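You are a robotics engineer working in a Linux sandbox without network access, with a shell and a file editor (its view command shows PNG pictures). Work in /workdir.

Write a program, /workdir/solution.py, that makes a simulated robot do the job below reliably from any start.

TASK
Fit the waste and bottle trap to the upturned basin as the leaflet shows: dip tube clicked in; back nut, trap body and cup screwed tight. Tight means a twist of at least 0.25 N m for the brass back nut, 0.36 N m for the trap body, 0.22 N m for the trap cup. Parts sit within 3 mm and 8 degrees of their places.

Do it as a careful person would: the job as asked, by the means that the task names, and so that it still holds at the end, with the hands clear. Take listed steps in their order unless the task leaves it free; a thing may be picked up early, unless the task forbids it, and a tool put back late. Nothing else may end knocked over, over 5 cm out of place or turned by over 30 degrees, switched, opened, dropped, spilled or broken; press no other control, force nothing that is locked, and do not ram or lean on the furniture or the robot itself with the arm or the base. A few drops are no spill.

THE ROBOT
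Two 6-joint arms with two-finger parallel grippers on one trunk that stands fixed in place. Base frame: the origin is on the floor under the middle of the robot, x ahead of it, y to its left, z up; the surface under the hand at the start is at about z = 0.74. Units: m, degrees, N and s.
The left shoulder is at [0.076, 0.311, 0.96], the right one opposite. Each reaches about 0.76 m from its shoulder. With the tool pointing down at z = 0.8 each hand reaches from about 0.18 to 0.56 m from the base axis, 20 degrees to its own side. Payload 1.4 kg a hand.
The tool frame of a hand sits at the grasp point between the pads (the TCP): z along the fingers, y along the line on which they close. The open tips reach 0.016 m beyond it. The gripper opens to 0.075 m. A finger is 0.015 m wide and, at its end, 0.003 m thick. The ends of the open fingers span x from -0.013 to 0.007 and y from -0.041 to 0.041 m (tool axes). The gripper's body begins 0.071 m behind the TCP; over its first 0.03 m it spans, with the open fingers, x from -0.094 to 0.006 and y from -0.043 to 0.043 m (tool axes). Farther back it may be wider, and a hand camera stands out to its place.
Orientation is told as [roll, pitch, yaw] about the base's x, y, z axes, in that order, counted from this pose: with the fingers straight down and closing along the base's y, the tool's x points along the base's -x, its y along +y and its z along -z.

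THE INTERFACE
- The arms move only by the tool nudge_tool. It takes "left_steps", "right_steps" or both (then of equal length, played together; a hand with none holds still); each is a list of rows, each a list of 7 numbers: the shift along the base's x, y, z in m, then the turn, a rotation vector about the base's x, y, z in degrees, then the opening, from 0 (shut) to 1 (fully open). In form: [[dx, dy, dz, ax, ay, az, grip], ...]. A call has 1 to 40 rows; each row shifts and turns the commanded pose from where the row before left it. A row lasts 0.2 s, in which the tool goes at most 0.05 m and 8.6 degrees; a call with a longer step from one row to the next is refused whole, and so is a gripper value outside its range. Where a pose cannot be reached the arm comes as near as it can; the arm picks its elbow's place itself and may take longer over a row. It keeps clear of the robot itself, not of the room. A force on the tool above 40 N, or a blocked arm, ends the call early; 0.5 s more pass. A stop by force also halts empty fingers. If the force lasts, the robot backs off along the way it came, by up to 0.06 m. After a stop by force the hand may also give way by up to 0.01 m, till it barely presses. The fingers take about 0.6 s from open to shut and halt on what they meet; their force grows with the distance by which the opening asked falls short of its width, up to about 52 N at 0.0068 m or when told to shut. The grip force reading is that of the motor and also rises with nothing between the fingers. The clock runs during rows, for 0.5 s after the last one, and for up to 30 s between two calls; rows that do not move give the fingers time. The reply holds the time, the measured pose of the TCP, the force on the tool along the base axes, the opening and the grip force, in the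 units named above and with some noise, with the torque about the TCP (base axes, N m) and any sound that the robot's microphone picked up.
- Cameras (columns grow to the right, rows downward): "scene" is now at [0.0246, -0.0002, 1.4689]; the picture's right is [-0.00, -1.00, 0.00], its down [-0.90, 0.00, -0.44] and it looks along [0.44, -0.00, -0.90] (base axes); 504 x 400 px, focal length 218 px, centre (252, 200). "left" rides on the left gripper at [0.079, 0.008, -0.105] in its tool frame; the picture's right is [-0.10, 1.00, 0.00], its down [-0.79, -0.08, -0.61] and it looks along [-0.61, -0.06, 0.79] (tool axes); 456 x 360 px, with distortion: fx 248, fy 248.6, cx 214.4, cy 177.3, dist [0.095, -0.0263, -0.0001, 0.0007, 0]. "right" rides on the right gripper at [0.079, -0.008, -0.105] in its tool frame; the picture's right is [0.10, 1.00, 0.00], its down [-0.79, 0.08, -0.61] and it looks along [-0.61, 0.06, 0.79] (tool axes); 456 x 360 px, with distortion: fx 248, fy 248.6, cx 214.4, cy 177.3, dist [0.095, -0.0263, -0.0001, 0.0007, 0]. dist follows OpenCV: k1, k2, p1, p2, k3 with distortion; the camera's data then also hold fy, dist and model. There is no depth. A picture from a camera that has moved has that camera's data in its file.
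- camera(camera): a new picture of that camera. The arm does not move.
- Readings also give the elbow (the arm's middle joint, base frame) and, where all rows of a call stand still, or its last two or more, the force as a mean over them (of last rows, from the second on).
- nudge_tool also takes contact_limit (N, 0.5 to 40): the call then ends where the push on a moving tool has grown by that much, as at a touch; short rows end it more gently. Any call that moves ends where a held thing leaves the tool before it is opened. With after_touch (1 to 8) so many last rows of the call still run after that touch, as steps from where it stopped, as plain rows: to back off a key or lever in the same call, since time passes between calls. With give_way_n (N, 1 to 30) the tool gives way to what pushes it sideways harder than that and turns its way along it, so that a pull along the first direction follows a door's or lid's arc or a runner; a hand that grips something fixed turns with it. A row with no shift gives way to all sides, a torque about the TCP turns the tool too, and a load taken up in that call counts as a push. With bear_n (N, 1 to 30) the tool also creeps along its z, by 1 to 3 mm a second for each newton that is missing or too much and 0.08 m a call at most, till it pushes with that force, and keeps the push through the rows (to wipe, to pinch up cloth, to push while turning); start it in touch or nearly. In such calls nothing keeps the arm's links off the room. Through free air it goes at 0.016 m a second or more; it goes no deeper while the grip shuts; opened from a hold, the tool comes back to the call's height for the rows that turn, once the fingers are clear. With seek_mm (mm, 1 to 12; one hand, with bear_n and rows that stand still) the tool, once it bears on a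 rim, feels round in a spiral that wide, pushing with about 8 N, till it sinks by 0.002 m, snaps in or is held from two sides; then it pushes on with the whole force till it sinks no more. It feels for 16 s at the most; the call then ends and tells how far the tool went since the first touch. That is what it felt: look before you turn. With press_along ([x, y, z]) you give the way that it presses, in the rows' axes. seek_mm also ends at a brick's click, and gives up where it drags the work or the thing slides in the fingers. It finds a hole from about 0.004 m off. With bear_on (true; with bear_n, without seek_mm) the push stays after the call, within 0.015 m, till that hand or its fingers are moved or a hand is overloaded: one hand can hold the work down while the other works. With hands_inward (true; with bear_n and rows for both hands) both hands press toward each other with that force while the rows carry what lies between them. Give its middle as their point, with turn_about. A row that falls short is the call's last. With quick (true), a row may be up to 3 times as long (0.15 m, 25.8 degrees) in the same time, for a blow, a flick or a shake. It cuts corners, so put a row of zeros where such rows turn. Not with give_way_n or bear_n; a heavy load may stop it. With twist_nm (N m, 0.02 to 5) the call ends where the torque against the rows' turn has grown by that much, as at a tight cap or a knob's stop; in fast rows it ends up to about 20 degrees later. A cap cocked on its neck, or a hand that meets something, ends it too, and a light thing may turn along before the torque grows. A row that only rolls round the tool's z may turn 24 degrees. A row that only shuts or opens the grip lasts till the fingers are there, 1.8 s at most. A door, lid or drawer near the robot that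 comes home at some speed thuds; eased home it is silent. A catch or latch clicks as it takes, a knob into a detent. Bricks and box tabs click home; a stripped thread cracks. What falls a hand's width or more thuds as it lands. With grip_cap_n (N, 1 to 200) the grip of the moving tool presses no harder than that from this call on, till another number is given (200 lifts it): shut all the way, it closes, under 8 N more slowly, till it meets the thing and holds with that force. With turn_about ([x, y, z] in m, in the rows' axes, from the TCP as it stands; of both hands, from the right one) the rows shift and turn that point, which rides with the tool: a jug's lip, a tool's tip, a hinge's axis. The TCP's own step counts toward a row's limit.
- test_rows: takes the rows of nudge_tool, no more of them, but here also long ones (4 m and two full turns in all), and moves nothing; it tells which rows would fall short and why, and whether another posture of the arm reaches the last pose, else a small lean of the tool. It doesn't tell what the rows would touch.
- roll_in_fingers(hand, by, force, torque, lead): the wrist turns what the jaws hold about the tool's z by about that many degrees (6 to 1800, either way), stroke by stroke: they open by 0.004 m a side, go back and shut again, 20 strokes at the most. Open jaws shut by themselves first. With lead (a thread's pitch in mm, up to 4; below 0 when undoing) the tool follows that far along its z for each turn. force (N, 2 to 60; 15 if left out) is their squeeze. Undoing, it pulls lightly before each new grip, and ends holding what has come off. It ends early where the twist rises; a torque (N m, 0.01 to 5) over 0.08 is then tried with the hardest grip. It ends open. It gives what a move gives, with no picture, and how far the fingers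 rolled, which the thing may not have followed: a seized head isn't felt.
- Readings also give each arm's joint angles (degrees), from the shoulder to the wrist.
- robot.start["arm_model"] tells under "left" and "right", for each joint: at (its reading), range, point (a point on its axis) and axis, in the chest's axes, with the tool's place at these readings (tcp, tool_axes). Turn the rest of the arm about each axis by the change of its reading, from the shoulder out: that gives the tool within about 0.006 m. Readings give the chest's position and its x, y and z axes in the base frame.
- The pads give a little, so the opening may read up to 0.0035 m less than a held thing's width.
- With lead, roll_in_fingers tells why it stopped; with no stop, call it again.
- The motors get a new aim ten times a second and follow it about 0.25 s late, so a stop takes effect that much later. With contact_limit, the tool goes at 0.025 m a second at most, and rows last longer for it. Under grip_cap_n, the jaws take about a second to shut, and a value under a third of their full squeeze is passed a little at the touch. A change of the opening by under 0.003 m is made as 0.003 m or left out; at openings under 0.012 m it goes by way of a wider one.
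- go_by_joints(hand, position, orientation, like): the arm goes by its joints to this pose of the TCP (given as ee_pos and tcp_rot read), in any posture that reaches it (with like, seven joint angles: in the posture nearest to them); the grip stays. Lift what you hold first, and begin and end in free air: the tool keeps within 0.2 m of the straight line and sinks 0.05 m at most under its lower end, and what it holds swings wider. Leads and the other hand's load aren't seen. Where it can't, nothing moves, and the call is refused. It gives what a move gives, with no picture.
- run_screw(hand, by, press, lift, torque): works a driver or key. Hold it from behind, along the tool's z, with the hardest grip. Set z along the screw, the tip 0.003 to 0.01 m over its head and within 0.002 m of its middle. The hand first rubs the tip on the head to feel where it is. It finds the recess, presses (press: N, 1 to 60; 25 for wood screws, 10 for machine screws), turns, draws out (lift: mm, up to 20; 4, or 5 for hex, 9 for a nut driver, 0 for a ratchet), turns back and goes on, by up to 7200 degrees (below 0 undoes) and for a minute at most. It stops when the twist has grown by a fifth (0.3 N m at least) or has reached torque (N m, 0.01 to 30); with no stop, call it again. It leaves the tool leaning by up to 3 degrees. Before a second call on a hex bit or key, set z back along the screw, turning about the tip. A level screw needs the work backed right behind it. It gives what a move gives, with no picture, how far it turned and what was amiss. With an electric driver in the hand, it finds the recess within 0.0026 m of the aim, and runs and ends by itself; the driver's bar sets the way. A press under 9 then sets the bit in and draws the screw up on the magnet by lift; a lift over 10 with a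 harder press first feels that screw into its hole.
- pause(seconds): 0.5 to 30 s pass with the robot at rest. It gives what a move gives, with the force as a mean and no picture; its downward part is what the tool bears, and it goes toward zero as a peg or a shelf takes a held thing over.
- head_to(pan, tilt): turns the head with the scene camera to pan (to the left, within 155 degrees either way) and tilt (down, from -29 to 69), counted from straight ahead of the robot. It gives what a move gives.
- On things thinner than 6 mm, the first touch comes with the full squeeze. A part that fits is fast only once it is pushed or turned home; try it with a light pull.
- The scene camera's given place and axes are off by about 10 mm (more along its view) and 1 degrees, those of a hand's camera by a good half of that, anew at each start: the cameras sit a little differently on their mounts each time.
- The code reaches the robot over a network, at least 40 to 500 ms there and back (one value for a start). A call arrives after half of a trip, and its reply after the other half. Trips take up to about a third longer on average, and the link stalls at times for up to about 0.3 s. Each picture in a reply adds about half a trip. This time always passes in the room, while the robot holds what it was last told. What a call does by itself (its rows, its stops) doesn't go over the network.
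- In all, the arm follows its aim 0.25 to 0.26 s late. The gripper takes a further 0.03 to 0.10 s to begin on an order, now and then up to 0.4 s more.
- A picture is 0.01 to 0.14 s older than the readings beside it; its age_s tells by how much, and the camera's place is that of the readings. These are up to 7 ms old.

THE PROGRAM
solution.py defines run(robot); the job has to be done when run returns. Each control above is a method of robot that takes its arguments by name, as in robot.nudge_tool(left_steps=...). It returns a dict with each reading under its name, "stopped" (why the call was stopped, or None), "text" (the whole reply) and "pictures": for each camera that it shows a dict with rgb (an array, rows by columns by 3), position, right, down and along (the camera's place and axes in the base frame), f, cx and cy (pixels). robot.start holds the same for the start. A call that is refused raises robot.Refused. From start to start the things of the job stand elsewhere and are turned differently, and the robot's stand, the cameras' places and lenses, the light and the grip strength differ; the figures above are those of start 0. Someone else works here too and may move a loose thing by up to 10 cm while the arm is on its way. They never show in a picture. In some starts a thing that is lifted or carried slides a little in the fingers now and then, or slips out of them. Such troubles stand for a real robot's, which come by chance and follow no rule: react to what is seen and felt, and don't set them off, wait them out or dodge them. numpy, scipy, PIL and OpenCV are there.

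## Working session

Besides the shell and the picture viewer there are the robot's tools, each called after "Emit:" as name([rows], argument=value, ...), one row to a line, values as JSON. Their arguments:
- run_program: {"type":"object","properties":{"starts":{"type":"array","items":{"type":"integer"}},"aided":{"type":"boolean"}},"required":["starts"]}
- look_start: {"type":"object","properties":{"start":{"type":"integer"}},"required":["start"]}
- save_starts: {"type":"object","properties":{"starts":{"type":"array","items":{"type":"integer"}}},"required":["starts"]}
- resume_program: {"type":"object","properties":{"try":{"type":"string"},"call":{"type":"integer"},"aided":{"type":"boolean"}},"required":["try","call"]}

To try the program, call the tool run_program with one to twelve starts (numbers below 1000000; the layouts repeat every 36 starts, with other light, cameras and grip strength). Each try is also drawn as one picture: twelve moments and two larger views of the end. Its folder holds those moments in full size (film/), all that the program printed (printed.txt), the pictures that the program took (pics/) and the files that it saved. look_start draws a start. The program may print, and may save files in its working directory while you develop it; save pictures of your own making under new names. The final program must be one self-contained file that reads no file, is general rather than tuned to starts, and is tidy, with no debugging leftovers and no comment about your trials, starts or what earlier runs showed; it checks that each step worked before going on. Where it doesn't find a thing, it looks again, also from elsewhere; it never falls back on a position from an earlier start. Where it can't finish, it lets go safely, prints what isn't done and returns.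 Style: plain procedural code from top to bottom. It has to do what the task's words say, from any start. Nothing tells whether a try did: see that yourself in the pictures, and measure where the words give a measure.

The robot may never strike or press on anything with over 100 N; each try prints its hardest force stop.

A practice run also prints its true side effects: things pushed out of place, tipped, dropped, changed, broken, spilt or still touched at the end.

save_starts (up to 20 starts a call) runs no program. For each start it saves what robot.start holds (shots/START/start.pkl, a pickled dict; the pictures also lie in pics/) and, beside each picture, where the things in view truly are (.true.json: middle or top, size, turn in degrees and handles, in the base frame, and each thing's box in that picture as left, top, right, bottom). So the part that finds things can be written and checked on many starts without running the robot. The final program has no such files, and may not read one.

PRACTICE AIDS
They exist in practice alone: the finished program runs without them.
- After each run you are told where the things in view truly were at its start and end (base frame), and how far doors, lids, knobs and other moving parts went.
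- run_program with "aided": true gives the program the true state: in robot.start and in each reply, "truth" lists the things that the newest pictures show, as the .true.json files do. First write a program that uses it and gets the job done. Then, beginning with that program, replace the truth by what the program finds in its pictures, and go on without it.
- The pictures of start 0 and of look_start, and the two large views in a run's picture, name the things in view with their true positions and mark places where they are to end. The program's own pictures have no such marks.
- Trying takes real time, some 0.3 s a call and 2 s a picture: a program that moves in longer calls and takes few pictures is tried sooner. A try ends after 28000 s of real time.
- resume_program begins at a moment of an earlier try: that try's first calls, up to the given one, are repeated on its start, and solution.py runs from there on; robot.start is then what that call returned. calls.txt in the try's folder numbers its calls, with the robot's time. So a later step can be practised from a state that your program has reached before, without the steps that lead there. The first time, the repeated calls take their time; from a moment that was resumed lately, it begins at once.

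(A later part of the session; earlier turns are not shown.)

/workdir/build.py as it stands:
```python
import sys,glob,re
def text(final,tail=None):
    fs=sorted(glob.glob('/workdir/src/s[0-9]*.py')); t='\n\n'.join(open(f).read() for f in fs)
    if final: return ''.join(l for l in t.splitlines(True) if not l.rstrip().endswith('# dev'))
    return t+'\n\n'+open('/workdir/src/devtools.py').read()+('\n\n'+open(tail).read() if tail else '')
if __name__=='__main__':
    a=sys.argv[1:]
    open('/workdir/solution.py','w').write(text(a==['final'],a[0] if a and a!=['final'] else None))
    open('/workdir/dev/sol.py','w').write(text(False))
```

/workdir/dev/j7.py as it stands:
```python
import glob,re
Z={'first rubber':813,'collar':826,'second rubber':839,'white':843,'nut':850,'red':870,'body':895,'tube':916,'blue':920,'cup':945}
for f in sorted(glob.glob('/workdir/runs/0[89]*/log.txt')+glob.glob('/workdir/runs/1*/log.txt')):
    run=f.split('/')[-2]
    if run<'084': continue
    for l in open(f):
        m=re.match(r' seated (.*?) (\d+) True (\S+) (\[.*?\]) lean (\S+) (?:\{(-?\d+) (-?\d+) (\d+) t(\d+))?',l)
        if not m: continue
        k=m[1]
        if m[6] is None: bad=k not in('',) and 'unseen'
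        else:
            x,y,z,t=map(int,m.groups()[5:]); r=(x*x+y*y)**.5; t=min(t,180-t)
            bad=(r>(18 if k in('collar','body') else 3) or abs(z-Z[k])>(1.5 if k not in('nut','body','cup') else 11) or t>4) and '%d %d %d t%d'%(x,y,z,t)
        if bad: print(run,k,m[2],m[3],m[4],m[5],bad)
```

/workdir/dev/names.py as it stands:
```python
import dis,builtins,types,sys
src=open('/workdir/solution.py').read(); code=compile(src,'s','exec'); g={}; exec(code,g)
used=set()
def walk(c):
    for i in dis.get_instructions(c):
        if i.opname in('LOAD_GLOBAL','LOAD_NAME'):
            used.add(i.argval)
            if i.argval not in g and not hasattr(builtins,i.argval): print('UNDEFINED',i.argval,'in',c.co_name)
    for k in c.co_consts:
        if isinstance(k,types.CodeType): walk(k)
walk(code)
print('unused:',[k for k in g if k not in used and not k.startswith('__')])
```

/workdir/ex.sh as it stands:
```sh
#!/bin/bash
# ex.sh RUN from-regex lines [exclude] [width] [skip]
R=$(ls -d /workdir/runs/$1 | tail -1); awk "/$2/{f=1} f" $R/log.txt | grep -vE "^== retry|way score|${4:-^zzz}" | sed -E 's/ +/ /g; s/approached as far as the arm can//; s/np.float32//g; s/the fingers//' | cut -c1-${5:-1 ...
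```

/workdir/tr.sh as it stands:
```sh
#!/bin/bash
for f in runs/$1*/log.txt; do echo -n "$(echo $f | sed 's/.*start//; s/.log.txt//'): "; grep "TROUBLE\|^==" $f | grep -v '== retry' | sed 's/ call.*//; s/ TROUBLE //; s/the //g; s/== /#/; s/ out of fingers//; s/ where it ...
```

Emit:
run_program(starts=[325,326,327,330,331,334,335,336,337,338,339,340], aided=true)

```text
start 325: the program ran to its end; ended at 3176 s after 1317 calls; force stops 0; side effects: none; picture: runs/103_start325/film.png
truly, at the start (base frame, m): upturned steel basin middle [0.516, 0.041, 0.806], turned -91.0 degrees; thick rubber washer middle [0.553, 0.432, 0.757], turned -83.0 degrees; grey overflow collar middle [0.357, -0.256, 0.75], turned 54.0 degrees; thick rubber washer middle [0.575, 0.253, 0.757], turned -83.0 degrees; white plastic washer middle [0.564, 0.342, 0.755], turned -83.0 degrees; small red washer middle [0.662, 0.304, 0.755], turned -83.0 degrees; blue sealing ring middle [0.649, 0.403, 0.756], turned -83.0 degrees; brass back nut middle [0.645, -0.15, 0.745], turned 26.0 degrees; trap body middle [0.413, -0.399, 0.766], turned -173.0 degrees; grey dip tube middle [0.536, -0.318, 0.756], turned 127.0 degrees; trap cup middle [0.505, -0.152, 0.764], turned -9.0 degrees; blue taped plastic pipe middle [0.468, -0.565, 0.792], turned -90.0 degrees; long copper pipe middle [0.532, -0.565, 0.804], turned -90.0 degrees; grey blanking plug middle [0.468, -0.665, 0.769], turned -90.0 degrees; long plastic pipe middle [0.532, -0.615, 0.804], turned -90.0 degrees; pipe stand middle [0.5, -0.64, 0.753], turned -90.0 degrees
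truly, at the end (base frame, m): upturned steel basin middle [0.512, 0.041, 0.806], turned -91.0 degrees; grey overflow collar middle [0.517, 0.052, 0.826], turned 61.0 degrees; blue sealing ring middle [0.511, 0.042, 0.92], turned -91.0 degrees; brass back nut middle [0.512, 0.041, 0.85], turned 9.0 degrees; trap body middle [0.507, 0.028, 0.895], turned -109.0 degrees; trap cup middle [0.512, 0.041, 0.945], turned -13.0 degrees; blue taped plastic pipe middle [0.468, -0.565, 0.792], turned -90.0 degrees; red taped copper pipe middle [0.468, -0.615, 0.792], turned -90.0 degrees

start 326: the program ran to its end; ended at 3113 s after 1213 calls; force stops 1, the hardest at 40 N; side effects: none; picture: runs/103_start326/film.png
truly, at the start (base frame, m): upturned steel basin middle [0.48, -0.015, 0.806], turned -5.0 degrees; thick rubber washer middle [0.465, 0.395, 0.757], turned -65.0 degrees; grey overflow collar middle [0.761, -0.215, 0.75], turned 129.0 degrees; thick rubber washer middle [0.54, 0.231, 0.757], turned -65.0 degrees; white plastic washer middle [0.502, 0.313, 0.755], turned -65.0 degrees; blue sealing ring middle [0.565, 0.397, 0.756], turned -65.0 degrees; brass back nut middle [0.443, -0.452, 0.745], turned 179.0 degrees; trap body middle [0.536, -0.242, 0.766], turned 36.0 degrees; grey dip tube middle [0.696, -0.076, 0.756], turned -94.0 degrees; trap cup middle [0.548, -0.47, 0.764], turned -141.0 degrees; blue taped plastic pipe middle [0.518, -0.615, 0.792], turned -90.0 degrees; red taped copper pipe middle [0.518, -0.665, 0.792], turned -90.0 degrees; washer board middle [0.544, 0.332, 0.747], turned -65.0 degrees; long copper pipe middle [0.582, -0.615, 0.804], turned -90.0 degrees; long plastic pipe middle [0.582,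 -0.665, 0.804], turned -90.0 degrees; pipe stand middle [0.55, -0.69, 0.753], turned -90.0 degrees
truly, at the end (base frame, m): upturned steel basin middle [0.464, -0.008, 0.806], turned -3.0 degrees; thick rubber washer middle [0.464, -0.007, 0.839], turned -50.0 degrees; grey overflow collar middle [0.454, -0.005, 0.826], turned 161.0 degrees; white plastic washer middle [0.465, -0.008, 0.843], turned -59.0 degrees; blue sealing ring middle [0.464, -0.008, 0.92], turned -34.0 degrees; brass back nut middle [0.464, -0.008, 0.85], turned -94.0 degrees; trap body middle [0.45, -0.007, 0.895], turned 178.0 degrees; grey dip tube middle [0.464, -0.008, 0.916], turned -69.0 degrees; trap cup middle [0.464, -0.008, 0.945], turned -75.0 degrees

start 327: the program ran to its end; ended at 2232 s after 851 calls; force stops 0; side effects: none; picture: runs/103_start327/film.png
truly, at the start (base frame, m): upturned steel basin middle [0.44, -0.029, 0.806], turned -102.0 degrees; thick rubber washer middle [0.389, 0.359, 0.757], turned -64.0 degrees; grey overflow collar middle [0.508, -0.369, 0.75], turned -42.0 degrees; thick rubber washer middle [0.468, 0.197, 0.757], turned -64.0 degrees; white plastic washer middle [0.428, 0.278, 0.755], turned -64.0 degrees; small red washer middle [0.533, 0.274, 0.755], turned -64.0 degrees; blue sealing ring middle [0.489, 0.364, 0.756], turned -64.0 degrees; brass back nut middle [0.521, -0.499, 0.745], turned -131.0 degrees; trap body middle [0.328, -0.253, 0.766], turned -166.0 degrees; grey dip tube middle [0.419, -0.498, 0.756], turned -102.0 degrees; washer board middle [0.47, 0.298, 0.747], turned -64.0 degrees; thread tape spool middle [0.4, 0.77, 0.748], turned -90.0 degrees
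truly, at the end (base frame, m): upturned steel basin middle [0.43, -0.032, 0.806], turned -104.0 degrees; thick rubber washer middle [0.431, -0.032, 0.839], turned -48.0 degrees; grey overflow collar middle [0.441, -0.035, 0.826], turned -17.0 degrees; white plastic washer middle [0.431, -0.032, 0.843], turned -52.0 degrees; blue sealing ring middle [0.43, -0.031, 0.92], turned -39.0 degrees; brass back nut middle [0.43, -0.032, 0.85], turned -48.0 degrees; trap body middle [0.444, -0.029, 0.895], turned 12.0 degrees; grey dip tube middle [0.43, -0.032, 0.916], turned 137.0 degrees; trap cup middle [0.43, -0.032, 0.945], turned -38.0 degrees; blue taped plastic pipe middle [0.418, -0.615, 0.792], turned -90.0 degrees; red taped copper pipe middle [0.418, -0.665, 0.792], turned -90.0 degrees; long copper pipe middle [0.482, -0.615, 0.804], turned -90.0 degrees; grey blanking plug middle [0.418, -0.715, 0.769], turned -90.0 degrees; long plastic pipe middle [0.482, -0.665, 0.804], turned -90.0 degrees

start 330: the program ran to its end; ended at 2283 s after 935 calls; force stops 0; side effects: none; picture: runs/103_start330/film.png
truly, at the start (base frame, m): upturned steel basin middle [0.48, 0.14, 0.806], turned -90.0 degrees; thick rubber washer middle [0.38, 0.56, 0.757], turned -95.0 degrees; grey overflow collar middle [0.351, -0.111, 0.75], turned 96.0 degrees; thick rubber washer middle [0.365, 0.381, 0.757], turned -95.0 degrees; white plastic washer middle [0.373, 0.47, 0.755], turned -95.0 degrees; small red washer middle [0.46, 0.413, 0.755], turned -95.0 degrees; blue sealing ring middle [0.469, 0.512, 0.756], turned -95.0 degrees; brass back nut middle [0.285, -0.263, 0.745], turned -91.0 degrees; trap body middle [0.613, -0.094, 0.766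], turned -144.0 degrees; grey dip tube middle [0.421, -0.046, 0.756], turned -7.0 degrees; trap cup middle [0.462, -0.157, 0.764], turned 136.0 degrees; blue taped plastic pipe middle [0.418, -0.465, 0.792], turned -90.0 degrees; red taped copper pipe middle [0.418, -0.515, 0.792], turned -90.0 degrees; long copper pipe middle [0.482, -0.465, 0.804], turned -90.0 degrees; long plastic pipe middle [0.482, -0.515, 0.804], turned -90.0 degrees; grey blanking plug middle [0.418, -0.565, 0.769], turned -90.0 degrees
truly, at the end (base frame, m): upturned steel basin middle [0.478, 0.142, 0.806], turned -92.0 degrees; grey overflow collar middle [0.473, 0.153, 0.826], turned 114.0 degrees; blue sealing ring middle [0.478, 0.142, 0.92], turned 160.0 degrees; brass back nut middle [0.478, 0.142, 0.85], turned 9.0 degrees; trap body middle [0.484, 0.155, 0.895], turned 65.0 degrees; trap cup middle [0.478, 0.142, 0.945], turned 134.0 degrees; red taped copper pipe middle [0.418, -0.515, 0.792], turned -90.0 degrees; blue taped plastic pipe middle [0.418, -0.465, 0.792], turned -90.0 degrees; washer board middle [0.418, 0.466, 0.747], turned -95.0 degrees; grey blanking plug middle [0.418, -0.565, 0.769], turned -90.0 degrees; long plastic pipe middle [0.482, -0.515, 0.804], turned -90.0 degrees; long copper pipe middle [0.482, -0.465, 0.804], turned -90.0 degrees; pipe stand middle [0.45, -0.54, 0.753], turned -90.0 degrees; red taped plastic pipe middle [0.482, -0.565, 0.786], turned -90.0 degrees

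start 331: the program ran to its end; ended at 3244 s after 1285 calls; force stops 0; side effects: none; picture: runs/103_start331/film.png
truly, at the start (base frame, m): upturned steel basin middle [0.438, -0.062, 0.806], turned 1.0 degrees; thick rubber washer middle [0.349, 0.32, 0.757], turned -97.0 degrees; grey overflow collar middle [0.404, -0.545, 0.75], turned -115.0 degrees; thick rubber washer middle [0.327, 0.142, 0.757], turned -97.0 degrees; white plastic washer middle [0.338, 0.231, 0.755], turned -97.0 degrees; small red washer middle [0.423, 0.17, 0.755], turned -97.0 degrees; blue sealing ring middle [0.436, 0.269, 0.756], turned -97.0 degrees; brass back nut middle [0.588, -0.265, 0.745], turned -30.0 degrees; trap body middle [0.527, -0.482, 0.766], turned 70.0 degrees; grey dip tube middle [0.451, -0.281, 0.756], turned -55.0 degrees; trap cup middle [0.507, -0.376, 0.764], turned -61.0 degrees; washer board middle [0.384, 0.225, 0.747], turned -97.0 degrees; blue taped plastic pipe middle [0.418, -0.665, 0.792], turned -90.0 degrees
truly, at the end (base frame, m): upturned steel basin middle [0.433, -0.063, 0.806], turned -1.0 degrees; thick rubber washer middle [0.433, -0.063, 0.839], turned 129.0 degrees; grey overflow collar middle [0.428, -0.075, 0.826], turned -115.0 degrees; white plastic washer middle [0.432, -0.063, 0.843], turned -59.0 degrees; blue sealing ring middle [0.433, -0.063, 0.92], turned 157.0 degrees; brass back nut middle [0.433, -0.063, 0.85], turned 3.0 degrees; trap body middle [0.447, -0.061, 0.895], turned 8.0 degrees; grey dip tube middle [0.433, -0.063, 0.916], turned -91.0 degrees; trap cup middle [0.433, -0.063, 0.945], turned -18.0 degrees; blue taped plastic pipe middle [0.418, -0.665, 0.792], turned -90.0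 degrees; red taped copper pipe middle [0.418, -0.715, 0.792], turned -90.0 degrees; long copper pipe middle [0.482, -0.665, 0.804], turned -90.0 degrees; thread tape spool middle [0.4, 0.72, 0.748], turned -90.0 degrees; washer board middle [0.384, 0.225, 0.747], turned -97.0 degrees
truly, parts that move: brown mailer right inner wall turns from 90 (shut) to 0 (open) degrees: 0 at the start, 0 to 0 on the way, 0 at the end; brown mailer right wall top turns from 90 (shut) to 0 (open) degrees: 0 at the start, 0 to 0 on the way, 0 at the end; brown mailer right outer wall turns from 90 (shut) to 0 (open) degrees: -0 at the start, -0 to -0 on the way, -0 at the end; stapler arm turns from 0 (shut) to 9 (open) degrees: -0 at the start, -0 to -0 on the way, -0 at the end

start 334: the program ran to its end; ended at 2162 s after 925 calls; force stops 0; side effects: none; picture: runs/103_start334/film.png
truly, at the start (base frame, m): upturned steel basin middle [0.371, -0.024, 0.806], turned -90.0 degrees; thick rubber washer middle [0.301, 0.345, 0.757], turned -89.0 degrees; grey overflow collar middle [0.204, -0.226, 0.75], turned 131.0 degrees; thick rubber washer middle [0.303, 0.165, 0.757], turned -89.0 degrees; white plastic washer middle [0.302, 0.255, 0.755], turned -89.0 degrees; small red washer middle [0.394, 0.206, 0.755], turned -89.0 degrees; blue sealing ring middle [0.393, 0.306, 0.756], turned -89.0 degrees; brass back nut middle [0.229, -0.378, 0.745], turned 89.0 degrees; trap body middle [0.36, -0.298, 0.766], turned -65.0 degrees; grey dip tube middle [0.399, -0.467, 0.756], turned -137.0 degrees; trap cup middle [0.473, -0.227, 0.764], turned -160.0 degrees; washer board middle [0.348, 0.255, 0.747], turned -89.0 degrees; trap leaflet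 middle [0.653, 0.272, 0.873], turned -95.0 degrees
truly, at the end (base frame, m): upturned steel basin middle [0.364, -0.027, 0.806], turned -97.0 degrees; thick rubber washer middle [0.364, -0.027, 0.839], turned 114.0 degrees; grey overflow collar middle [0.354, -0.032, 0.826], turned -151.0 degrees; thick rubber washer middle [0.364, -0.027, 0.813], turned -158.0 degrees; white plastic washer middle [0.364, -0.027, 0.843], turned -65.0 degrees; blue sealing ring middle [0.364, -0.026, 0.92], turned 130.0 degrees; brass back nut middle [0.364, -0.027, 0.85], turned 127.0 degrees; trap body middle [0.358, -0.04, 0.895], turned -116.0 degrees; grey dip tube middle [0.364, -0.027, 0.916], turned 137.0 degrees; trap cup middle [0.364, -0.027, 0.945], turned -128.0 degrees; blue taped plastic pipe middle [0.318, -0.615, 0.792], turned -90.0 degrees; red taped copper pipe middle [0.318, -0.665, 0.792], turned -90.0 degrees; long copper pipe middle [0.382, -0.615, 0.804], turned -90.0 degrees; long plastic pipe middle [0.382, -0.665, 0.804], turned -90.0 degrees; grey blanking plug middle [0.318, -0.715, 0.769], turned -90.0 degrees; pipe stand middle [0.35, -0.69, 0.753], turned -90.0 degrees

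start 335: the program ran to its end; ended at 2198 s after 917 calls; force stops 0; side effects: none; picture: runs/103_start335/film.png
truly, at the start (base frame, m): upturned steel basin middle [0.373, 0.032, 0.806], turned -88.0 degrees; thick rubber washer middle [0.252, 0.466, 0.757], turned -86.0 degrees; grey overflow collar middle [0.352, -0.19, 0.75], turned 79.0 degrees; thick rubber washer middle [0.266, 0.287, 0.757], turned -86.0 degrees; white plastic washer middle [0.259, 0.376, 0.755], turned -86.0 degrees; small red washer middle [0.354, 0.333, 0.755], turned -86.0 degrees; blue sealing ring middle [0.347, 0.433, 0.756], turned -86.0 degrees; brass back nut middle [0.231, -0.208, 0.745], turned 179.0 degrees; trap body middle [0.353, -0.428, 0.766], turned 173.0 degrees; grey dip tube middle [0.504, -0.187, 0.756], turned 93.0 degrees; trap cup middle [0.549, -0.312, 0.764], turned 81.0 degrees; washer board middle [0.305, 0.38, 0.747], turned -86.0 degrees; trap leaflet middle [0.657, 0.227, 0.873], turned -99.0 degrees
truly, at the end (base frame, m): upturned steel basin middle [0.366, 0.029, 0.806], turned -91.0 degrees; thick rubber washer middle [0.367, 0.029, 0.839], turned 129.0 degrees; grey overflow collar middle [0.367, 0.041, 0.826], turned 84.0 degrees; thick rubber washer middle [0.366, 0.029, 0.813], turned -49.0 degrees; white plastic washer middle [0.367, 0.028, 0.843], turned 127.0 degrees; blue sealing ring middle [0.367, 0.028, 0.92], turned 115.0 degrees; brass back nut middle [0.366, 0.029, 0.85], turned 142.0 degrees; trap body middle [0.375, 0.018, 0.895], turned -50.0 degrees; grey dip tube middle [0.366, 0.029, 0.916], turned -74.0 degrees; trap cup middle [0.366, 0.029, 0.945], turned 132.0 degrees; blue taped plastic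 pipe middle [0.318, -0.565, 0.792], turned -90.0 degrees; red taped copper pipe middle [0.318, -0.615, 0.792], turned -90.0 degrees; long copper pipe middle [0.382, -0.565, 0.804], turned -90.0 degrees; long plastic pipe middle [0.382, -0.615, 0.804], turned -90.0 degrees; grey blanking plug middle [0.318, -0.665, 0.769], turned -90.0 degrees; washer board middle [0.312, 0.382, 0.747], turned -87.0 degrees

start 336: the program ran to its end; ended at 2666 s after 1037 calls; force stops 0; side effects: none; picture: runs/103_start336/film.png
truly, at the start (base frame, m): upturned steel basin middle [0.471, 0.047, 0.806], turned -91.0 degrees; thick rubber washer middle [0.485, 0.479, 0.757], turned -125.0 degrees; grey overflow collar middle [0.362, -0.313, 0.75], turned -155.0 degrees; thick rubber washer middle [0.383, 0.331, 0.757], turned -125.0 degrees; white plastic washer middle [0.434, 0.405, 0.755], turned -125.0 degrees; small red washer middle [0.481, 0.311, 0.755], turned -125.0 degrees; blue sealing ring middle [0.538, 0.394, 0.756], turned -125.0 degrees; brass back nut middle [0.552, -0.231, 0.745], turned -140.0 degrees; trap body middle [0.271, 0.102, 0.766], turned -99.0 degrees; grey dip tube middle [0.688, -0.299, 0.756], turned -11.0 degrees; trap cup middle [0.436, -0.174, 0.764], turned 101.0 degrees; blue taped plastic pipe middle [0.418, -0.565, 0.792], turned -90.0 degrees; red taped copper pipe middle [0.418, -0.615, 0.792], turned -90.0 degrees; long plastic pipe middle [0.482, -0.615, 0.804], turned -90.0 degrees; grey blanking plug middle [0.418, -0.665, 0.769], turned -90.0 degrees; pipe stand middle [0.45, -0.64, 0.753], turned -90.0 degrees
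truly, at the end (base frame, m): upturned steel basin middle [0.471, 0.049, 0.806], turned -93.0 degrees; grey overflow collar middle [0.464, 0.04, 0.826], turned -126.0 degrees; blue sealing ring middle [0.471, 0.049, 0.92], turned 171.0 degrees; brass back nut middle [0.471, 0.049, 0.85], turned -111.0 degrees; trap body middle [0.458, 0.044, 0.895], turned -158.0 degrees; trap cup middle [0.471, 0.049, 0.945], turned 124.0 degrees; blue taped plastic pipe middle [0.418, -0.565, 0.792], turned -90.0 degrees; red taped copper pipe middle [0.418, -0.615, 0.792], turned -90.0 degrees; long copper pipe middle [0.482, -0.565, 0.804], turned -90.0 degrees; grey blanking plug middle [0.418, -0.665, 0.769], turned -90.0 degrees; long plastic pipe middle [0.482, -0.615, 0.804], turned -90.0 degrees; washer board middle [0.463, 0.377, 0.747], turned -122.0 degrees; pipe stand middle [0.45, -0.64, 0.753], turned -90.0 degrees

start 337: the program ran to its end; ended at 2297 s after 909 calls; force stops 0; side effects: none; picture: runs/103_start337/film.png
truly, at the start (base frame, m): upturned steel basin middle [0.466, 0.077, 0.806], turned -90.0 degrees; thick rubber washer middle [0.398, 0.525, 0.757], turned -97.0 degrees; grey overflow collar middle [0.761, -0.136, 0.75], turned 5.0 degrees; thick rubber washer middle [0.375, 0.347, 0.757], turned -97.0 degrees; white plastic washer middle [0.386, 0.436, 0.755], turned -97.0 degrees; small red washer middle [0.472, 0.375, 0.755], turned -97.0 degrees; blue sealing ring middle [0.484, 0.474, 0.756], turned -97.0 degrees; brass back nut middle [0.512, -0.286, 0.745], turned 165.0 degrees; trap body middle [0.532, -0.166, 0.766], turned 165.0 degrees; grey dip tube middle [0.267, -0.191, 0.756], turned 25.0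 degrees; trap cup middle [0.448, -0.381, 0.764], turned 148.0 degrees; blue taped plastic pipe middle [0.418, -0.515, 0.792], turned -90.0 degrees; red taped copper pipe middle [0.418, -0.565, 0.792], turned -90.0 degrees; long copper pipe middle [0.482, -0.515, 0.804], turned -90.0 degrees; long plastic pipe middle [0.482, -0.565, 0.804], turned -90.0 degrees; grey blanking plug middle [0.418, -0.615, 0.769], turned -90.0 degrees
truly, at the end (base frame, m): upturned steel basin middle [0.465, 0.079, 0.806], turned -93.0 degrees; blue sealing ring middle [0.466, 0.079, 0.92], turned 151.0 degrees; brass back nut middle [0.465, 0.079, 0.85], turned -120.0 degrees; trap body middle [0.455, 0.07, 0.895], turned -138.0 degrees; trap cup middle [0.465, 0.079, 0.945], turned -154.0 degrees; blue taped plastic pipe middle [0.418, -0.515, 0.792], turned -90.0 degrees; red taped copper pipe middle [0.418, -0.565, 0.792], turned -90.0 degrees; grey blanking plug middle [0.418, -0.615, 0.769], turned -90.0 degrees; long copper pipe middle [0.482, -0.515, 0.804], turned -90.0 degrees; washer board middle [0.432, 0.43, 0.747], turned -97.0 degrees; long plastic pipe middle [0.482, -0.565, 0.804], turned -90.0 degrees; pipe stand middle [0.45, -0.59, 0.753], turned -90.0 degrees; red taped plastic pipe middle [0.482, -0.615, 0.786], turned -90.0 degrees

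start 338: the program ran to its end; ended at 2048 s after 884 calls; force stops 0; side effects: none; picture: runs/103_start338/film.png
truly, at the start (base frame, m): upturned steel basin middle [0.435, -0.014, 0.806], turned 104.0 degrees; thick rubber washer middle [0.391, 0.421, 0.757], turned -98.0 degrees; grey overflow collar middle [0.691, -0.337, 0.75], turned 83.0 degrees; thick rubber washer middle [0.367, 0.243, 0.757], turned -98.0 degrees; white plastic washer middle [0.379, 0.332, 0.755], turned -98.0 degrees; small red washer middle [0.463, 0.27, 0.755], turned -98.0 degrees; blue sealing ring middle [0.477, 0.369, 0.756], turned -98.0 degrees; brass back nut middle [0.439, -0.371, 0.745], turned -108.0 degrees; trap body middle [0.385, -0.231, 0.766], turned 8.0 degrees; grey dip tube middle [0.632, -0.235, 0.756], turned 52.0 degrees; trap cup middle [0.298, -0.339, 0.764], turned 174.0 degrees; washer board middle [0.425, 0.326, 0.747], turned -98.0 degrees
truly, at the end (base frame, m): upturned steel basin middle [0.43, -0.014, 0.806], turned 100.0 degrees; thick rubber washer middle [0.43, -0.014, 0.839], turned 128.0 degrees; grey overflow collar middle [0.434, -0.004, 0.826], turned 72.0 degrees; white plastic washer middle [0.431, -0.014, 0.843], turned 124.0 degrees; blue sealing ring middle [0.43, -0.014, 0.92], turned 138.0 degrees; brass back nut middle [0.43, -0.014, 0.85], turned -50.0 degrees; trap body middle [0.435, -0.027, 0.895], turned -68.0 degrees; grey dip tube middle [0.43, -0.014, 0.916], turned -52.0 degrees; trap cup middle [0.43, -0.014, 0.945], turned -81.0 degrees; blue taped plastic pipe middle [0.418, -0.615, 0.792], turned -90.0 degrees; red taped copper pipe middle [0.418, -0.665, 0.792], turned -90.0 degrees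; long copper pipe middle [0.482, -0.615, 0.804], turned -90.0 degrees; washer board middle [0.424, 0.326, 0.747], turned -98.0 degrees; grey blanking plug middle [0.418, -0.715, 0.769], turned -90.0 degrees; long plastic pipe middle [0.482, -0.665, 0.804], turned -90.0 degrees

start 339: the program ran to its end; ended at 2325 s after 898 calls; force stops 0; side effects: none; picture: runs/103_start339/film.png
truly, at the start (base frame, m): upturned steel basin middle [0.413, 0.053, 0.806], turned -91.0 degrees; thick rubber washer middle [0.3, 0.461, 0.757], turned -77.0 degrees; grey overflow collar middle [0.528, -0.377, 0.75], turned 62.0 degrees; thick rubber washer middle [0.341, 0.286, 0.757], turned -77.0 degrees; white plastic washer middle [0.32, 0.373, 0.755], turned -77.0 degrees; small red washer middle [0.421, 0.345, 0.755], turned -77.0 degrees; blue sealing ring middle [0.399, 0.443, 0.756], turned -77.0 degrees; brass back nut middle [0.634, -0.281, 0.745], turned 162.0 degrees; trap body middle [0.314, -0.362, 0.766], turned -152.0 degrees; grey dip tube middle [0.676, -0.133, 0.756], turned -119.0 degrees; trap cup middle [0.492, -0.245, 0.764], turned 121.0 degrees; washer board middle [0.365, 0.384, 0.747], turned -77.0 degrees; trap leaflet middle [0.687, 0.262, 0.873], turned -84.0 degrees
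truly, at the end (base frame, m): upturned steel basin middle [0.406, 0.048, 0.806], turned -93.0 degrees; blue sealing ring middle [0.406, 0.049, 0.92], turned 142.0 degrees; trap body middle [0.394, 0.042, 0.895], turned -154.0 degrees; trap cup middle [0.406, 0.048, 0.945], turned 162.0 degrees; blue taped plastic pipe middle [0.368, -0.565, 0.792], turned -90.0 degrees; red taped copper pipe middle [0.368, -0.615, 0.792], turned -90.0 degrees; long copper pipe middle [0.432, -0.565, 0.804], turned -90.0 degrees; washer board middle [0.365, 0.384, 0.747], turned -77.0 degrees; grey blanking plug middle [0.368, -0.665, 0.769], turned -90.0 degrees; long plastic pipe middle [0.432, -0.615, 0.804], turned -90.0 degrees; pipe stand middle [0.4, -0.64, 0.753], turned -90.0 degrees; red taped plastic pipe middle [0.432, -0.665, 0.786], turned -90.0 degrees

start 340: the program ran to its end; ended at 3382 s after 1391 calls; force stops 0; side effects: none; picture: runs/103_start340/film.png
truly, at the start (base frame, m): upturned steel basin middle [0.467, 0.013, 0.806], turned -87.0 degrees; thick rubber washer middle [0.455, 0.476, 0.757], turned -102.0 degrees; grey overflow collar middle [0.529, -0.296, 0.75], turned 2.0 degrees; thick rubber washer middle [0.417, 0.3, 0.757], turned -102.0 degrees; white plastic washer middle [0.436, 0.388, 0.755], turned -102.0 degrees; small red washer middle [0.515, 0.32, 0.755], turned -102.0 degrees; blue sealing ring middle [0.537, 0.417, 0.756], turned -102.0 degrees; brass back nut middle [0.292, -0.369, 0.745], turned -117.0 degrees; trap body middle [0.251, -0.143, 0.766], turned 98.0 degrees; grey dip tube middle [0.409, -0.344, 0.756], turned 97.0 degrees; trap cup middle [0.424, -0.204, 0.764], turned 158.0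 degrees; washer board middle [0.481, 0.378, 0.747], turned -102.0 degrees; thread tape spool middle [0.4, 0.82, 0.748], turned -90.0 degrees
truly, at the end (base frame, m): upturned steel basin middle [0.464, 0.012, 0.806], turned -88.0 degrees; thick rubber washer middle [0.464, 0.012, 0.839], turned 148.0 degrees; grey overflow collar middle [0.475, 0.016, 0.826], turned 24.0 degrees; white plastic washer middle [0.464, 0.011, 0.843], turned 117.0 degrees; blue sealing ring middle [0.464, 0.012, 0.92], turned 149.0 degrees; brass back nut middle [0.464, 0.012, 0.85], turned -172.0 degrees; trap body middle [0.471, 0.0, 0.895], turned -59.0 degrees; grey dip tube middle [0.464, 0.012, 0.916], turned 142.0 degrees; trap cup middle [0.464, 0.012, 0.945], turned -166.0 degrees; blue taped plastic pipe middle [0.418, -0.565, 0.792], turned -90.0 degrees; red taped copper pipe middle [0.418, -0.615, 0.792], turned -90.0 degrees; grey blanking plug middle [0.418, -0.665, 0.769], turned -90.0 degrees; long copper pipe middle [0.482, -0.565, 0.804], turned -90.0 degrees; long plastic pipe middle [0.482, -0.615, 0.804], turned -90.0 degrees; pipe stand middle [0.45, -0.64, 0.753], turned -90.0 degrees
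```

```bash
cd /workdir; ./tr.sh 103 700; python3 dev/j7.py | grep 103; grep -h "BUG\|EXC" runs/103*/log.txt | head; head -3 runs/103_start340/log.txt | cut -c1-100; grep "^==" runs/103_start340/log.txt | tail -1
```

```text
325: red slipped; red slipped; red slipped; tube does not go down; tube does not go down; blue did not go over; blue slipped; #end
326: hand does not get down to collar; hand does not get down to collar; white does not go down; white has slid in fingers; nut slipped; fingers keep meeting rails; body slipped; body slipped; blue slipped; #end
327: #end
330: cup did not catch its thread; cup did not catch its thread; #end
331: second rubber was held too loosely; red is no longer under hand; red was not found; red slipped; blue did not go over; blue slipped; #end
334: #end
335: blue slipped; blue slipped; #end
336: second rubber slipped; red slipped; red slipped; blue did not go over; blue slipped; #end
337: nut has slid in fingers; nut slipped; #end
338: #end
339: cup did not catch its thread; #end
340: white has slid in fingers; hand does not get down to body; blue slipped; blue slipped; blue did not go over; blue slipped; cup did not catch its thread; cup did not catch its thread; #end
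mount left [0.7 0.7 4.9] 0.80
mount right [-5.5 -3.6  3.3] 0.82
basin [472.0 28.0 740.0] 1.85
== end call 1389 t3375 19:00 cpu 110
```

```bash
cd /workdir; python3 build.py final; python3 dev/names.py; wc solution.py; awk 'length>132{print FILENAME":"FNR": "length}' solution.py | wc -l; awk 'length>132{print FNR": "$0}' solution.py | cut -c1-200; sed -n 1,62p solution.py; grep -n "DEV\|say(\|spy(\|dbg\|truth\|true_\|pickle\|open(\|print(" solution.py; python3 -m pyflakes solution.py 2>&1 | head
```

```text
unused: ['run']
  2493  16712 122012 solution.py
12
845:     return np.linalg.norm(np.stack([X[..., 0] - 0.166, abs(X[..., 1]) - 0.432, abs(X[..., 2] - 0.84) - 0.0185], -1).clip(0), axis=-1)
1270:                   np.linalg.norm((middle - middle_of(kind(k), *S['things'][k])) * [1, 1, 3 * (k not in LOOSE or k in S['fitted'])]) < 0.03]
1388:     corner = 0.0066 - (PINCH[name] - tips) / 2 / abs(np.sin(t)).clip(0.01)  # a thin ring on the table meets only the tips' lower corner
1432:     return (p, rolled @ R, np.full(len(p), across), lean + 100 * flip + 1e6 * (end @ [1, 2, 0]), (roll / 15) ** 2 + abs(lean - 40) / 20 + flip / 10,
1477:     lines = [eye[:, None] + (targets - eye)[:, None] * np.linspace(0, 0.95, 40)[:, None] for eye in (eyes + UP * 0.045, eyes + UP * 0.015)]
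1600:         cost = cost + posture_cost(hand, p, R) + 100 * (R[:, 2, 2] + 0.5).clip(0) + 0.01 * abs(wrap(heading_of(R) - bearing(hand, p)))
1664:         mirrored = HEIGHT[name] < 0.007 and (new['A'][:, 2] @ sight_line) * (A[:, 2] @ sight_line) < 0 and abs(A[:, 2] @ sight_line) > 0.07
1754:         hover = p + at_height(unit(at_height(R[:, 0], 0)) * np.array([0.025, 0.012, 0])[:, None], max(0.045, reach_down(key, grasp) + 0.03))
1983:     rims = [(0.029, 0.93), (0.029, 0.9)] if 'body' in S['fitted'] else [(0.017, WASTE_TOP), (0.027, 0.85)][:1 + ('nut' in S['fitted'])]
2321:             follow(hand, solve(hand, *helix(*pose(hand), c, back * (heading - heading_of(pose(hand)[1])), (back * 0.08).clip(0, 0.02))), rest=0)
2376:     S.update({'robot': robot, 'reply': robot.start, 'out': set(SIDE), 'adrift': set(), 'sent': {}, 'lead': {}, 'grip': {}, 'mount': {},
2378:               'sightings': [], 'visit': 0, 'touched': 0, 'surveyed': False, 'things': {}, 'held': {}, 'fitted': [], 'handled': set(),
"""Fits the waste and the bottle trap to the upturned basin, in the leaflet's order."""
import cv2
import numpy as np
from scipy.optimize import least_squares
from scipy.spatial.transform import Rotation

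UP = np.array([0.0, 0.0, 1.0])
TABLE = 0.74
OPEN = 0.075
SIDE = {'left': 1.0, 'right': -1.0}
S = {}  # what is known of the robot and the table


# ---------------------------------------------------------------- geometry

def unit(v):
    return v / np.linalg.norm(v, axis=-1, keepdims=True).clip(1e-12)


def turn(v):
    v = np.asarray(v, float)
    return Rotation.from_rotvec(v.reshape(-1, 3)).as_matrix().reshape(v.shape + (3,))


def turn_of(R):
    return Rotation.from_matrix(R).as_rotvec()


def yawed(degrees):
    a = np.radians(np.asarray(degrees, float))
    c, s, zero = np.cos(a), np.sin(a), np.zeros_like(a)
    return np.stack([c, -s, zero, s, c, zero, zero, zero, zero + 1], -1).reshape(a.shape + (3, 3))


def yaw_of(v):
    return np.degrees(np.arctan2(v[..., 1], v[..., 0]))


def lean_of(v):
    """Degrees between a direction and the vertical."""
    return np.degrees(np.arccos(abs(v[..., 2]).clip(0, 1)))


def angle_between(u, v):
    return np.degrees(np.arccos(np.clip(u @ v, -1, 1)))


def wrap(degrees):
    return (degrees + 180) % 360 - 180


def apply(R, v):
    return (R @ np.asarray(v)[..., None])[..., 0]


def apart(a, b):
    """Distance as seen from above."""
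    return np.linalg.norm((a - b)[..., :2], axis=-1)


def at_height(p, z):
    return p * [1, 1, 0] + np.asarray(z)[..., None] * UP
140:def true_pose(hand, q, errors=None):
164:    return true_pose(hand, joints(hand))
718:    p, R = true_pose(view['hand'], view['q'])
762:            p, R1 = true_pose(hand, np.vstack([qs[mine], home]), errors)
860:    X = in_room(points, *true_pose(hand, qs))
2476:            print(f'While letting go: {trouble}.')
2487:        print('All parts are fitted; the nut, the trap body and the cup are tight.')
2490:        print(f'Stopped: {trouble}. Not fitted: {", ".join(left)}.')
python3.13: No module named pyflakes
```

```bash
cd /workdir; cat build.py; grep -n "#" solution.py | sed 's/^\([0-9]*\):.*# /\1 /' | cut -c1-130
```

```text
import sys,glob,re
def text(final,tail=None):
    fs=sorted(glob.glob('/workdir/src/s[0-9]*.py')); t='\n\n'.join(open(f).read() for f in fs)
    if final: return ''.join(l for l in t.splitlines(True) if not l.rstrip().endswith('# dev'))
    return t+'\n\n'+open('/workdir/src/devtools.py').read()+('\n\n'+open(tail).read() if tail else '')
if __name__=='__main__':
    a=sys.argv[1:]
    open('/workdir/solution.py','w').write(text(a==['final'],a[0] if a and a!=['final'] else None))
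    open('/workdir/dev/sol.py','w').write(text(False))
11 what is known of the robot and the table
14 ---------------------------------------------------------------- geometry
70 ---------------------------------------------------------------- arm model
78 usual size of an arm's errors: joint zeros, tool offset, sag, and the pixels by which glare narrows the waste's bore
176 ---------------------------------------------------------------- moving
181 N m per radian
292 more than friction accounts for
334 ---------------------------------------------------------------- shapes of the parts
370 radius beyond which the nut is six-sided
439 ---------------------------------------------------------------- pictures
680 ---------------------------------------------------------------- hand cameras and the arms' errors
728 the fingers are grey
780 ---------------------------------------------------------------- room for the arm
785 a finger in mm: z, from x, to x, thickness
792 half its length and width
793 a row of washers from the board's middle, a rail from its row's middle
941 ---------------------------------------------------------------- finding things
945 a thing that is known to within this is looked at again from nearly the same place
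950 degrees after which a part looks the same
951 of parts on their side
1129 from one side, two leans may look alike
1279 it was taken for another part, on worse grounds
1364 ---------------------------------------------------------------- choosing a grasp
1367 soft rings are held by pressing them oval
1368 fingers that reach down beside the rails shut no farther
1370 heights over a part's foot: of the pinch, and of the fingertips with the best choice first
1374 heights of a part's foot: on its seat, and level with the top of what is fitted before it
1378 where the fit gets close
1380 degrees from the arm's bearing at which parts are set on the waste
1388 a thin ring on the table meets only the tips' lower corner
1479 from straight above, its flats hardly show
1493 a ring on its edge can be taken from either face
1502 fingers that close across the rails reach down beside them
1572 let go steeply on its edge, it falls on its flange
1576 from here it can be tipped toward the robot
1627 ---------------------------------------------------------------- taking and putting down
1663 a thin ring that is seen edge on looks the same from above and from below
1697 only a slow grip stops exactly, and the fingers must still pass the tube
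1703 these were its flats, so its flange is down after all
1749 each hand sees the part a little elsewhere
1811 it may hang on the collar's spigot
1921 by the basin's reflections
1934 ---------------------------------------------------------------- fitting
1940 less, and a ring is not clearly seen on its seat
2094 the tube's foot is hidden in the body: it is better taken out and seen again
2095 the stack is sighted only once a stroke has taken up the joints' play
2112 too narrow to go over
2213 the lead-in draws the part to the middle
2247 the fingers may have slipped round on it
2369 ---------------------------------------------------------------- the job
2371 a ring that a miss with the next part may knock off its seat
```

```bash
cd /workdir; ./ex.sh 103_start331 '^== red' 60 '^zz' 90 | awk '/nothing/{n++; next}{if(n)print "  ("n" nothing)"; n=0; print}' | head -30; ./ex.sh 103_start331 'red was not found' 16 '^zz' 90; echo; ./ex.sh 103_start326 '^== collar' 16 '^zz' 130;  ./ex.sh 103_start326 'nut slipped' 24 'nothing' 110
```

```text
== red call 382 t926 18:34 cpu 31
 plan red left cost 6/3 tilt 30 hd -80
 seen 72 red 0.58 1.00 raw z 751.2 lean 1.4 [419.0 169.9 752.9] {off -4 -0 -1 y-97/-100}
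 seen 73 red 0.55 1.00 raw z 753.2 lean 1.0 [419.4 172.0 753.4] {off -4 2 -0 y-97/-100}
 held 74 0.67 [0.6 0.4 -0.2] tip 0.1 w 23.4 
 held 75 0.61 [0.2 0.0 -0.3] tip 0.2 w 23.4 
 stack 75 0.65 115 [-0.5 1.9 0.5] raw [-1.1 2.0 1.3] lean 0.4
 truly {0 -3 877 t1 y-22}
 held 76 0.55 [0.2 0.1 0.1] tip 0.6 w 23.4 
 stack 76 0.64 112 [1.9 1.5 1.5] raw [1.9 1.4 1.5] lean 0.4
 truly {3 -1 881 t1 y-21}
 held 77 0.53 [-0.2 -0.1 -0.2] tip 0.8 w 23.4 
 stack 77 0.67 106 [0.2 0.1 0.0] raw [0.1 0.0 0.0] lean 0.6
 glance 78 laid {4 -1 879 t1 y-21}
 glance 79 free {4 -1 872 t6 y-21}
 glance 80 pinched 41.0 {7 1 871 t10 y-29}
 glance 81 pinched 43.6 {22 -4 876 t87 y-75}
 stack 82 0.59 102 [-1.4 -1.6 -2.3] raw [-2.2 -1.8 -1.5] lean 0.7
 seated red 82 False 0.35 [4.4 -3.5 -2.2] lean 0.9 {12 -3 871 t51 y-30} None
 stack 83 0.63 119 [0.7 0.0 0.5] raw [1.1 0.5 1.7] lean 0.5
 seated red 83 False 0.19 [0.2 2.3 -1.5] lean 0.4 {12 -3 871 t51 y-30} None
 stack 84 0.60 110 [-0.8 -0.6 -0.1] raw [-0.9 -0.6 1.1] lean 0.2
 seated red 84 False 0.25 [2.2 3.4 -0.1] lean 2.5 {12 -3 871 t51 y-30} None
 stack 85 0.60 110 [-0.5 1.1 -0.3] raw [-1.3 0.8 0.5] lean 0.5
 seated red 85 False 0.25 [5.9 -3.6 -1.5] lean 2.4 {12 -3 871 t51 y-30} None
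 stack 86 0.66 114 [0.5 0.6 0.6] raw [0.6 1.4 1.5] lean 0.1
 seated red 86 False 0.12 [-3.9 -1.1 -7.7] lean 0.8 {12 -3 871 t51 y-30} None
 stack 87 0.60 113 [-0.9 -1.3 0.1] raw [-1.3 -1.0 1.0] lean 0.4
 seated red 87 False 0.17 [0.1 1.2 0.0] lean 3.5 {12 -3 871 t51 y-30} None
 find again red [433.3 -64.2 870.0] [434.5 -62.1 883.9] [419.4 172.0 753.4]
 TROUBLE the red was not found
 stack 151 0.62 111 [-0.7 0.8 -0.5] raw [-0.8 0.6 -0.4] lean 0.5
 seated red 151 False 0.29 [0.7 -2.5 1.5] lean 1.5 {12 -3 871 t51 y-30} None
 stack 152 0.68 113 [0.1 0.7 0.4] raw [0.2 1.0 0.9] lean 0.3
 seated red 152 False 0.12 [-4.6 -1.5 -7.1] lean 0.9 {12 -3 871 t51 y-30} None
 stack 153 0.59 110 [-0.8 -1.0 0.2] raw [-1.0 -0.9 0.8] lean 0.5
 seated red 153 False 0.23 [5.5 0.4 -3.0] lean 1.0 {12 -3 871 t51 y-30} None
 find again red [448.7 -64.6 869.8] [444.6 -57.1 857.8] [433.3 -64.2 870.0] [434.5 -62.1 8
 nothing 154 at [432.1 -63.4 873.2] 0.60 1.00 False
 nothing 154 at [431.2 -64.4 829.7] 0.66 1.00 False
 nothing 155 at [432.1 -63.4 873.2] 0.42 1.00 False
 nothing 155 at [430.7 -63.4 829.7] 0.41 1.00 False
 nothing 156 at [432.1 -63.4 873.2] 0.20 1.00 False
 nothing 156 at [432.9 -64.6 829.7] 0.15 1.00 False
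 nothing 157 at [432.1 -63.4 873.2] 0.56 1.00 False
 seen 157 red 0.59 1.00 raw z 870.5 lean 21.3 [446.1 -64.5 870.5] {off -0 1 1 y-30/-34}

== collar call 159 t458 18:29 cpu 18
 plan collar right cost 49/32 tilt 56 hd -8
 seen 38 collar 0.64 0.96 raw z 739.7 lean 0.2 [763.0 -232.7 739.9] {off -5 -9 -0 y129/127}
 seen 39 collar 0.59 0.77 raw z 739.6 lean 0.5 [761.7 -229.0 739.8] {off -4 -3 -0 y129/113}
 reanchor [-0.1 0.7 -2.8 0.6 0.1 0. ]
 OFF [-3.8 -1.1 -3.9] [-0.1 0.5 -1.4 0.7 0.1 -0. ]
 TROUBLE the hand does not get down to the collar
 plan collar right cost 54/37 tilt 56 hd -2
 seen 40 collar 0.62 0.96 raw z 742.4 lean 0.4 [764.8 -232.3 741.4] {off -3 -8 1 y129/127}
 plan collar right cost 50/33 tilt 56 hd -8
 seen 41 collar 0.64 0.96 raw z 738.6 lean 0.1 [761.5 -228.9 739.2] {off -7 -5 -1 y129/127}
 seen 42 collar 0.59 0.79 raw z 739.6 lean 0.5 [762.0 -228.6 739.8] {off -4 -3 -0 y129/114}
 !! c187 stopped in row 4 (right hand): the force on the tool passed its limit at 40 N (the readings are from after the stop)
 OFF [-11.6 -1.5 -2.2] [-0. -0.1 0. 0.1 0.1 0.1]
 TROUBLE the hand does not get down to the collar
 plan collar right cost 59/43 tilt 56 hd -1
 TROUBLE the nut slipped out of 
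 waste 89 right 1.00 1.00 [0.6 -0.3 1.7] z 873.6 raw 875.1 b -0.08
 seated nut 89 True 0.54 [-0.4 -0.9 0.7] lean 1.5 {0 0 860 t0 y-83} 
 screwing nut 0.7 right tilt 20 from 98 to -21
 sight 90 0.66 [-3.1 -0.4 -0.2] z 854.5 {0 0 860 t0 y-83}
 sight 92 0.38 [1.4 0.4 0.3] z 853.9 {0 0 859 t0 y-170}
 bad width 0.0581
 twist free 0.14 0.36 0.44 0.57
 tight after 1445 z 846.4 free [0.1 0.13 0.16] higher 0.001
 waste 105 right 1.00 1.00 [-0.2 2.7 -2.2] z 873.0 raw 874.3 b -0.08
 seated nut 105 True 0.50 [-1.4 -4.6 3.8] lean 1.5 {0 0 850 t0 y-93} 
== red call 525 t1352 18:38 cpu 44
 plan red left cost 8/5 tilt 30 hd -61
 seen 106 red 0.57 1.00 raw z 751.3 lean 2.3 [606.8 303.2 753.2] {off -0 -3 -0 y-65/-60}
 seen 107 red 0.59 1.00 raw z 754.1 lean 1.4 [605.0 305.7 753.8] {off -2 -0 0 y-65/-60}
 rails 0.0296
 rails 0.0296
 rails 0.0296
 TROUBLE  keep meeting the rails
 plan red left cost 1/0 tilt 24 hd -1
 NOT seen 108 red 0.16 1.00 None {off 11 5 4 y-61/0}
 find again red [602.9 304.1 768.0] [605.0 305.7 753.8] [605.0 305.7 753.8]
board [532.4 330.2 740.0] 120 0.07
 seen 110 red 0.57 1.00 raw z 763.7 lean 88.2 [590.1 298.6 763.7] {off -1 0 -2 y-61/-165}
```

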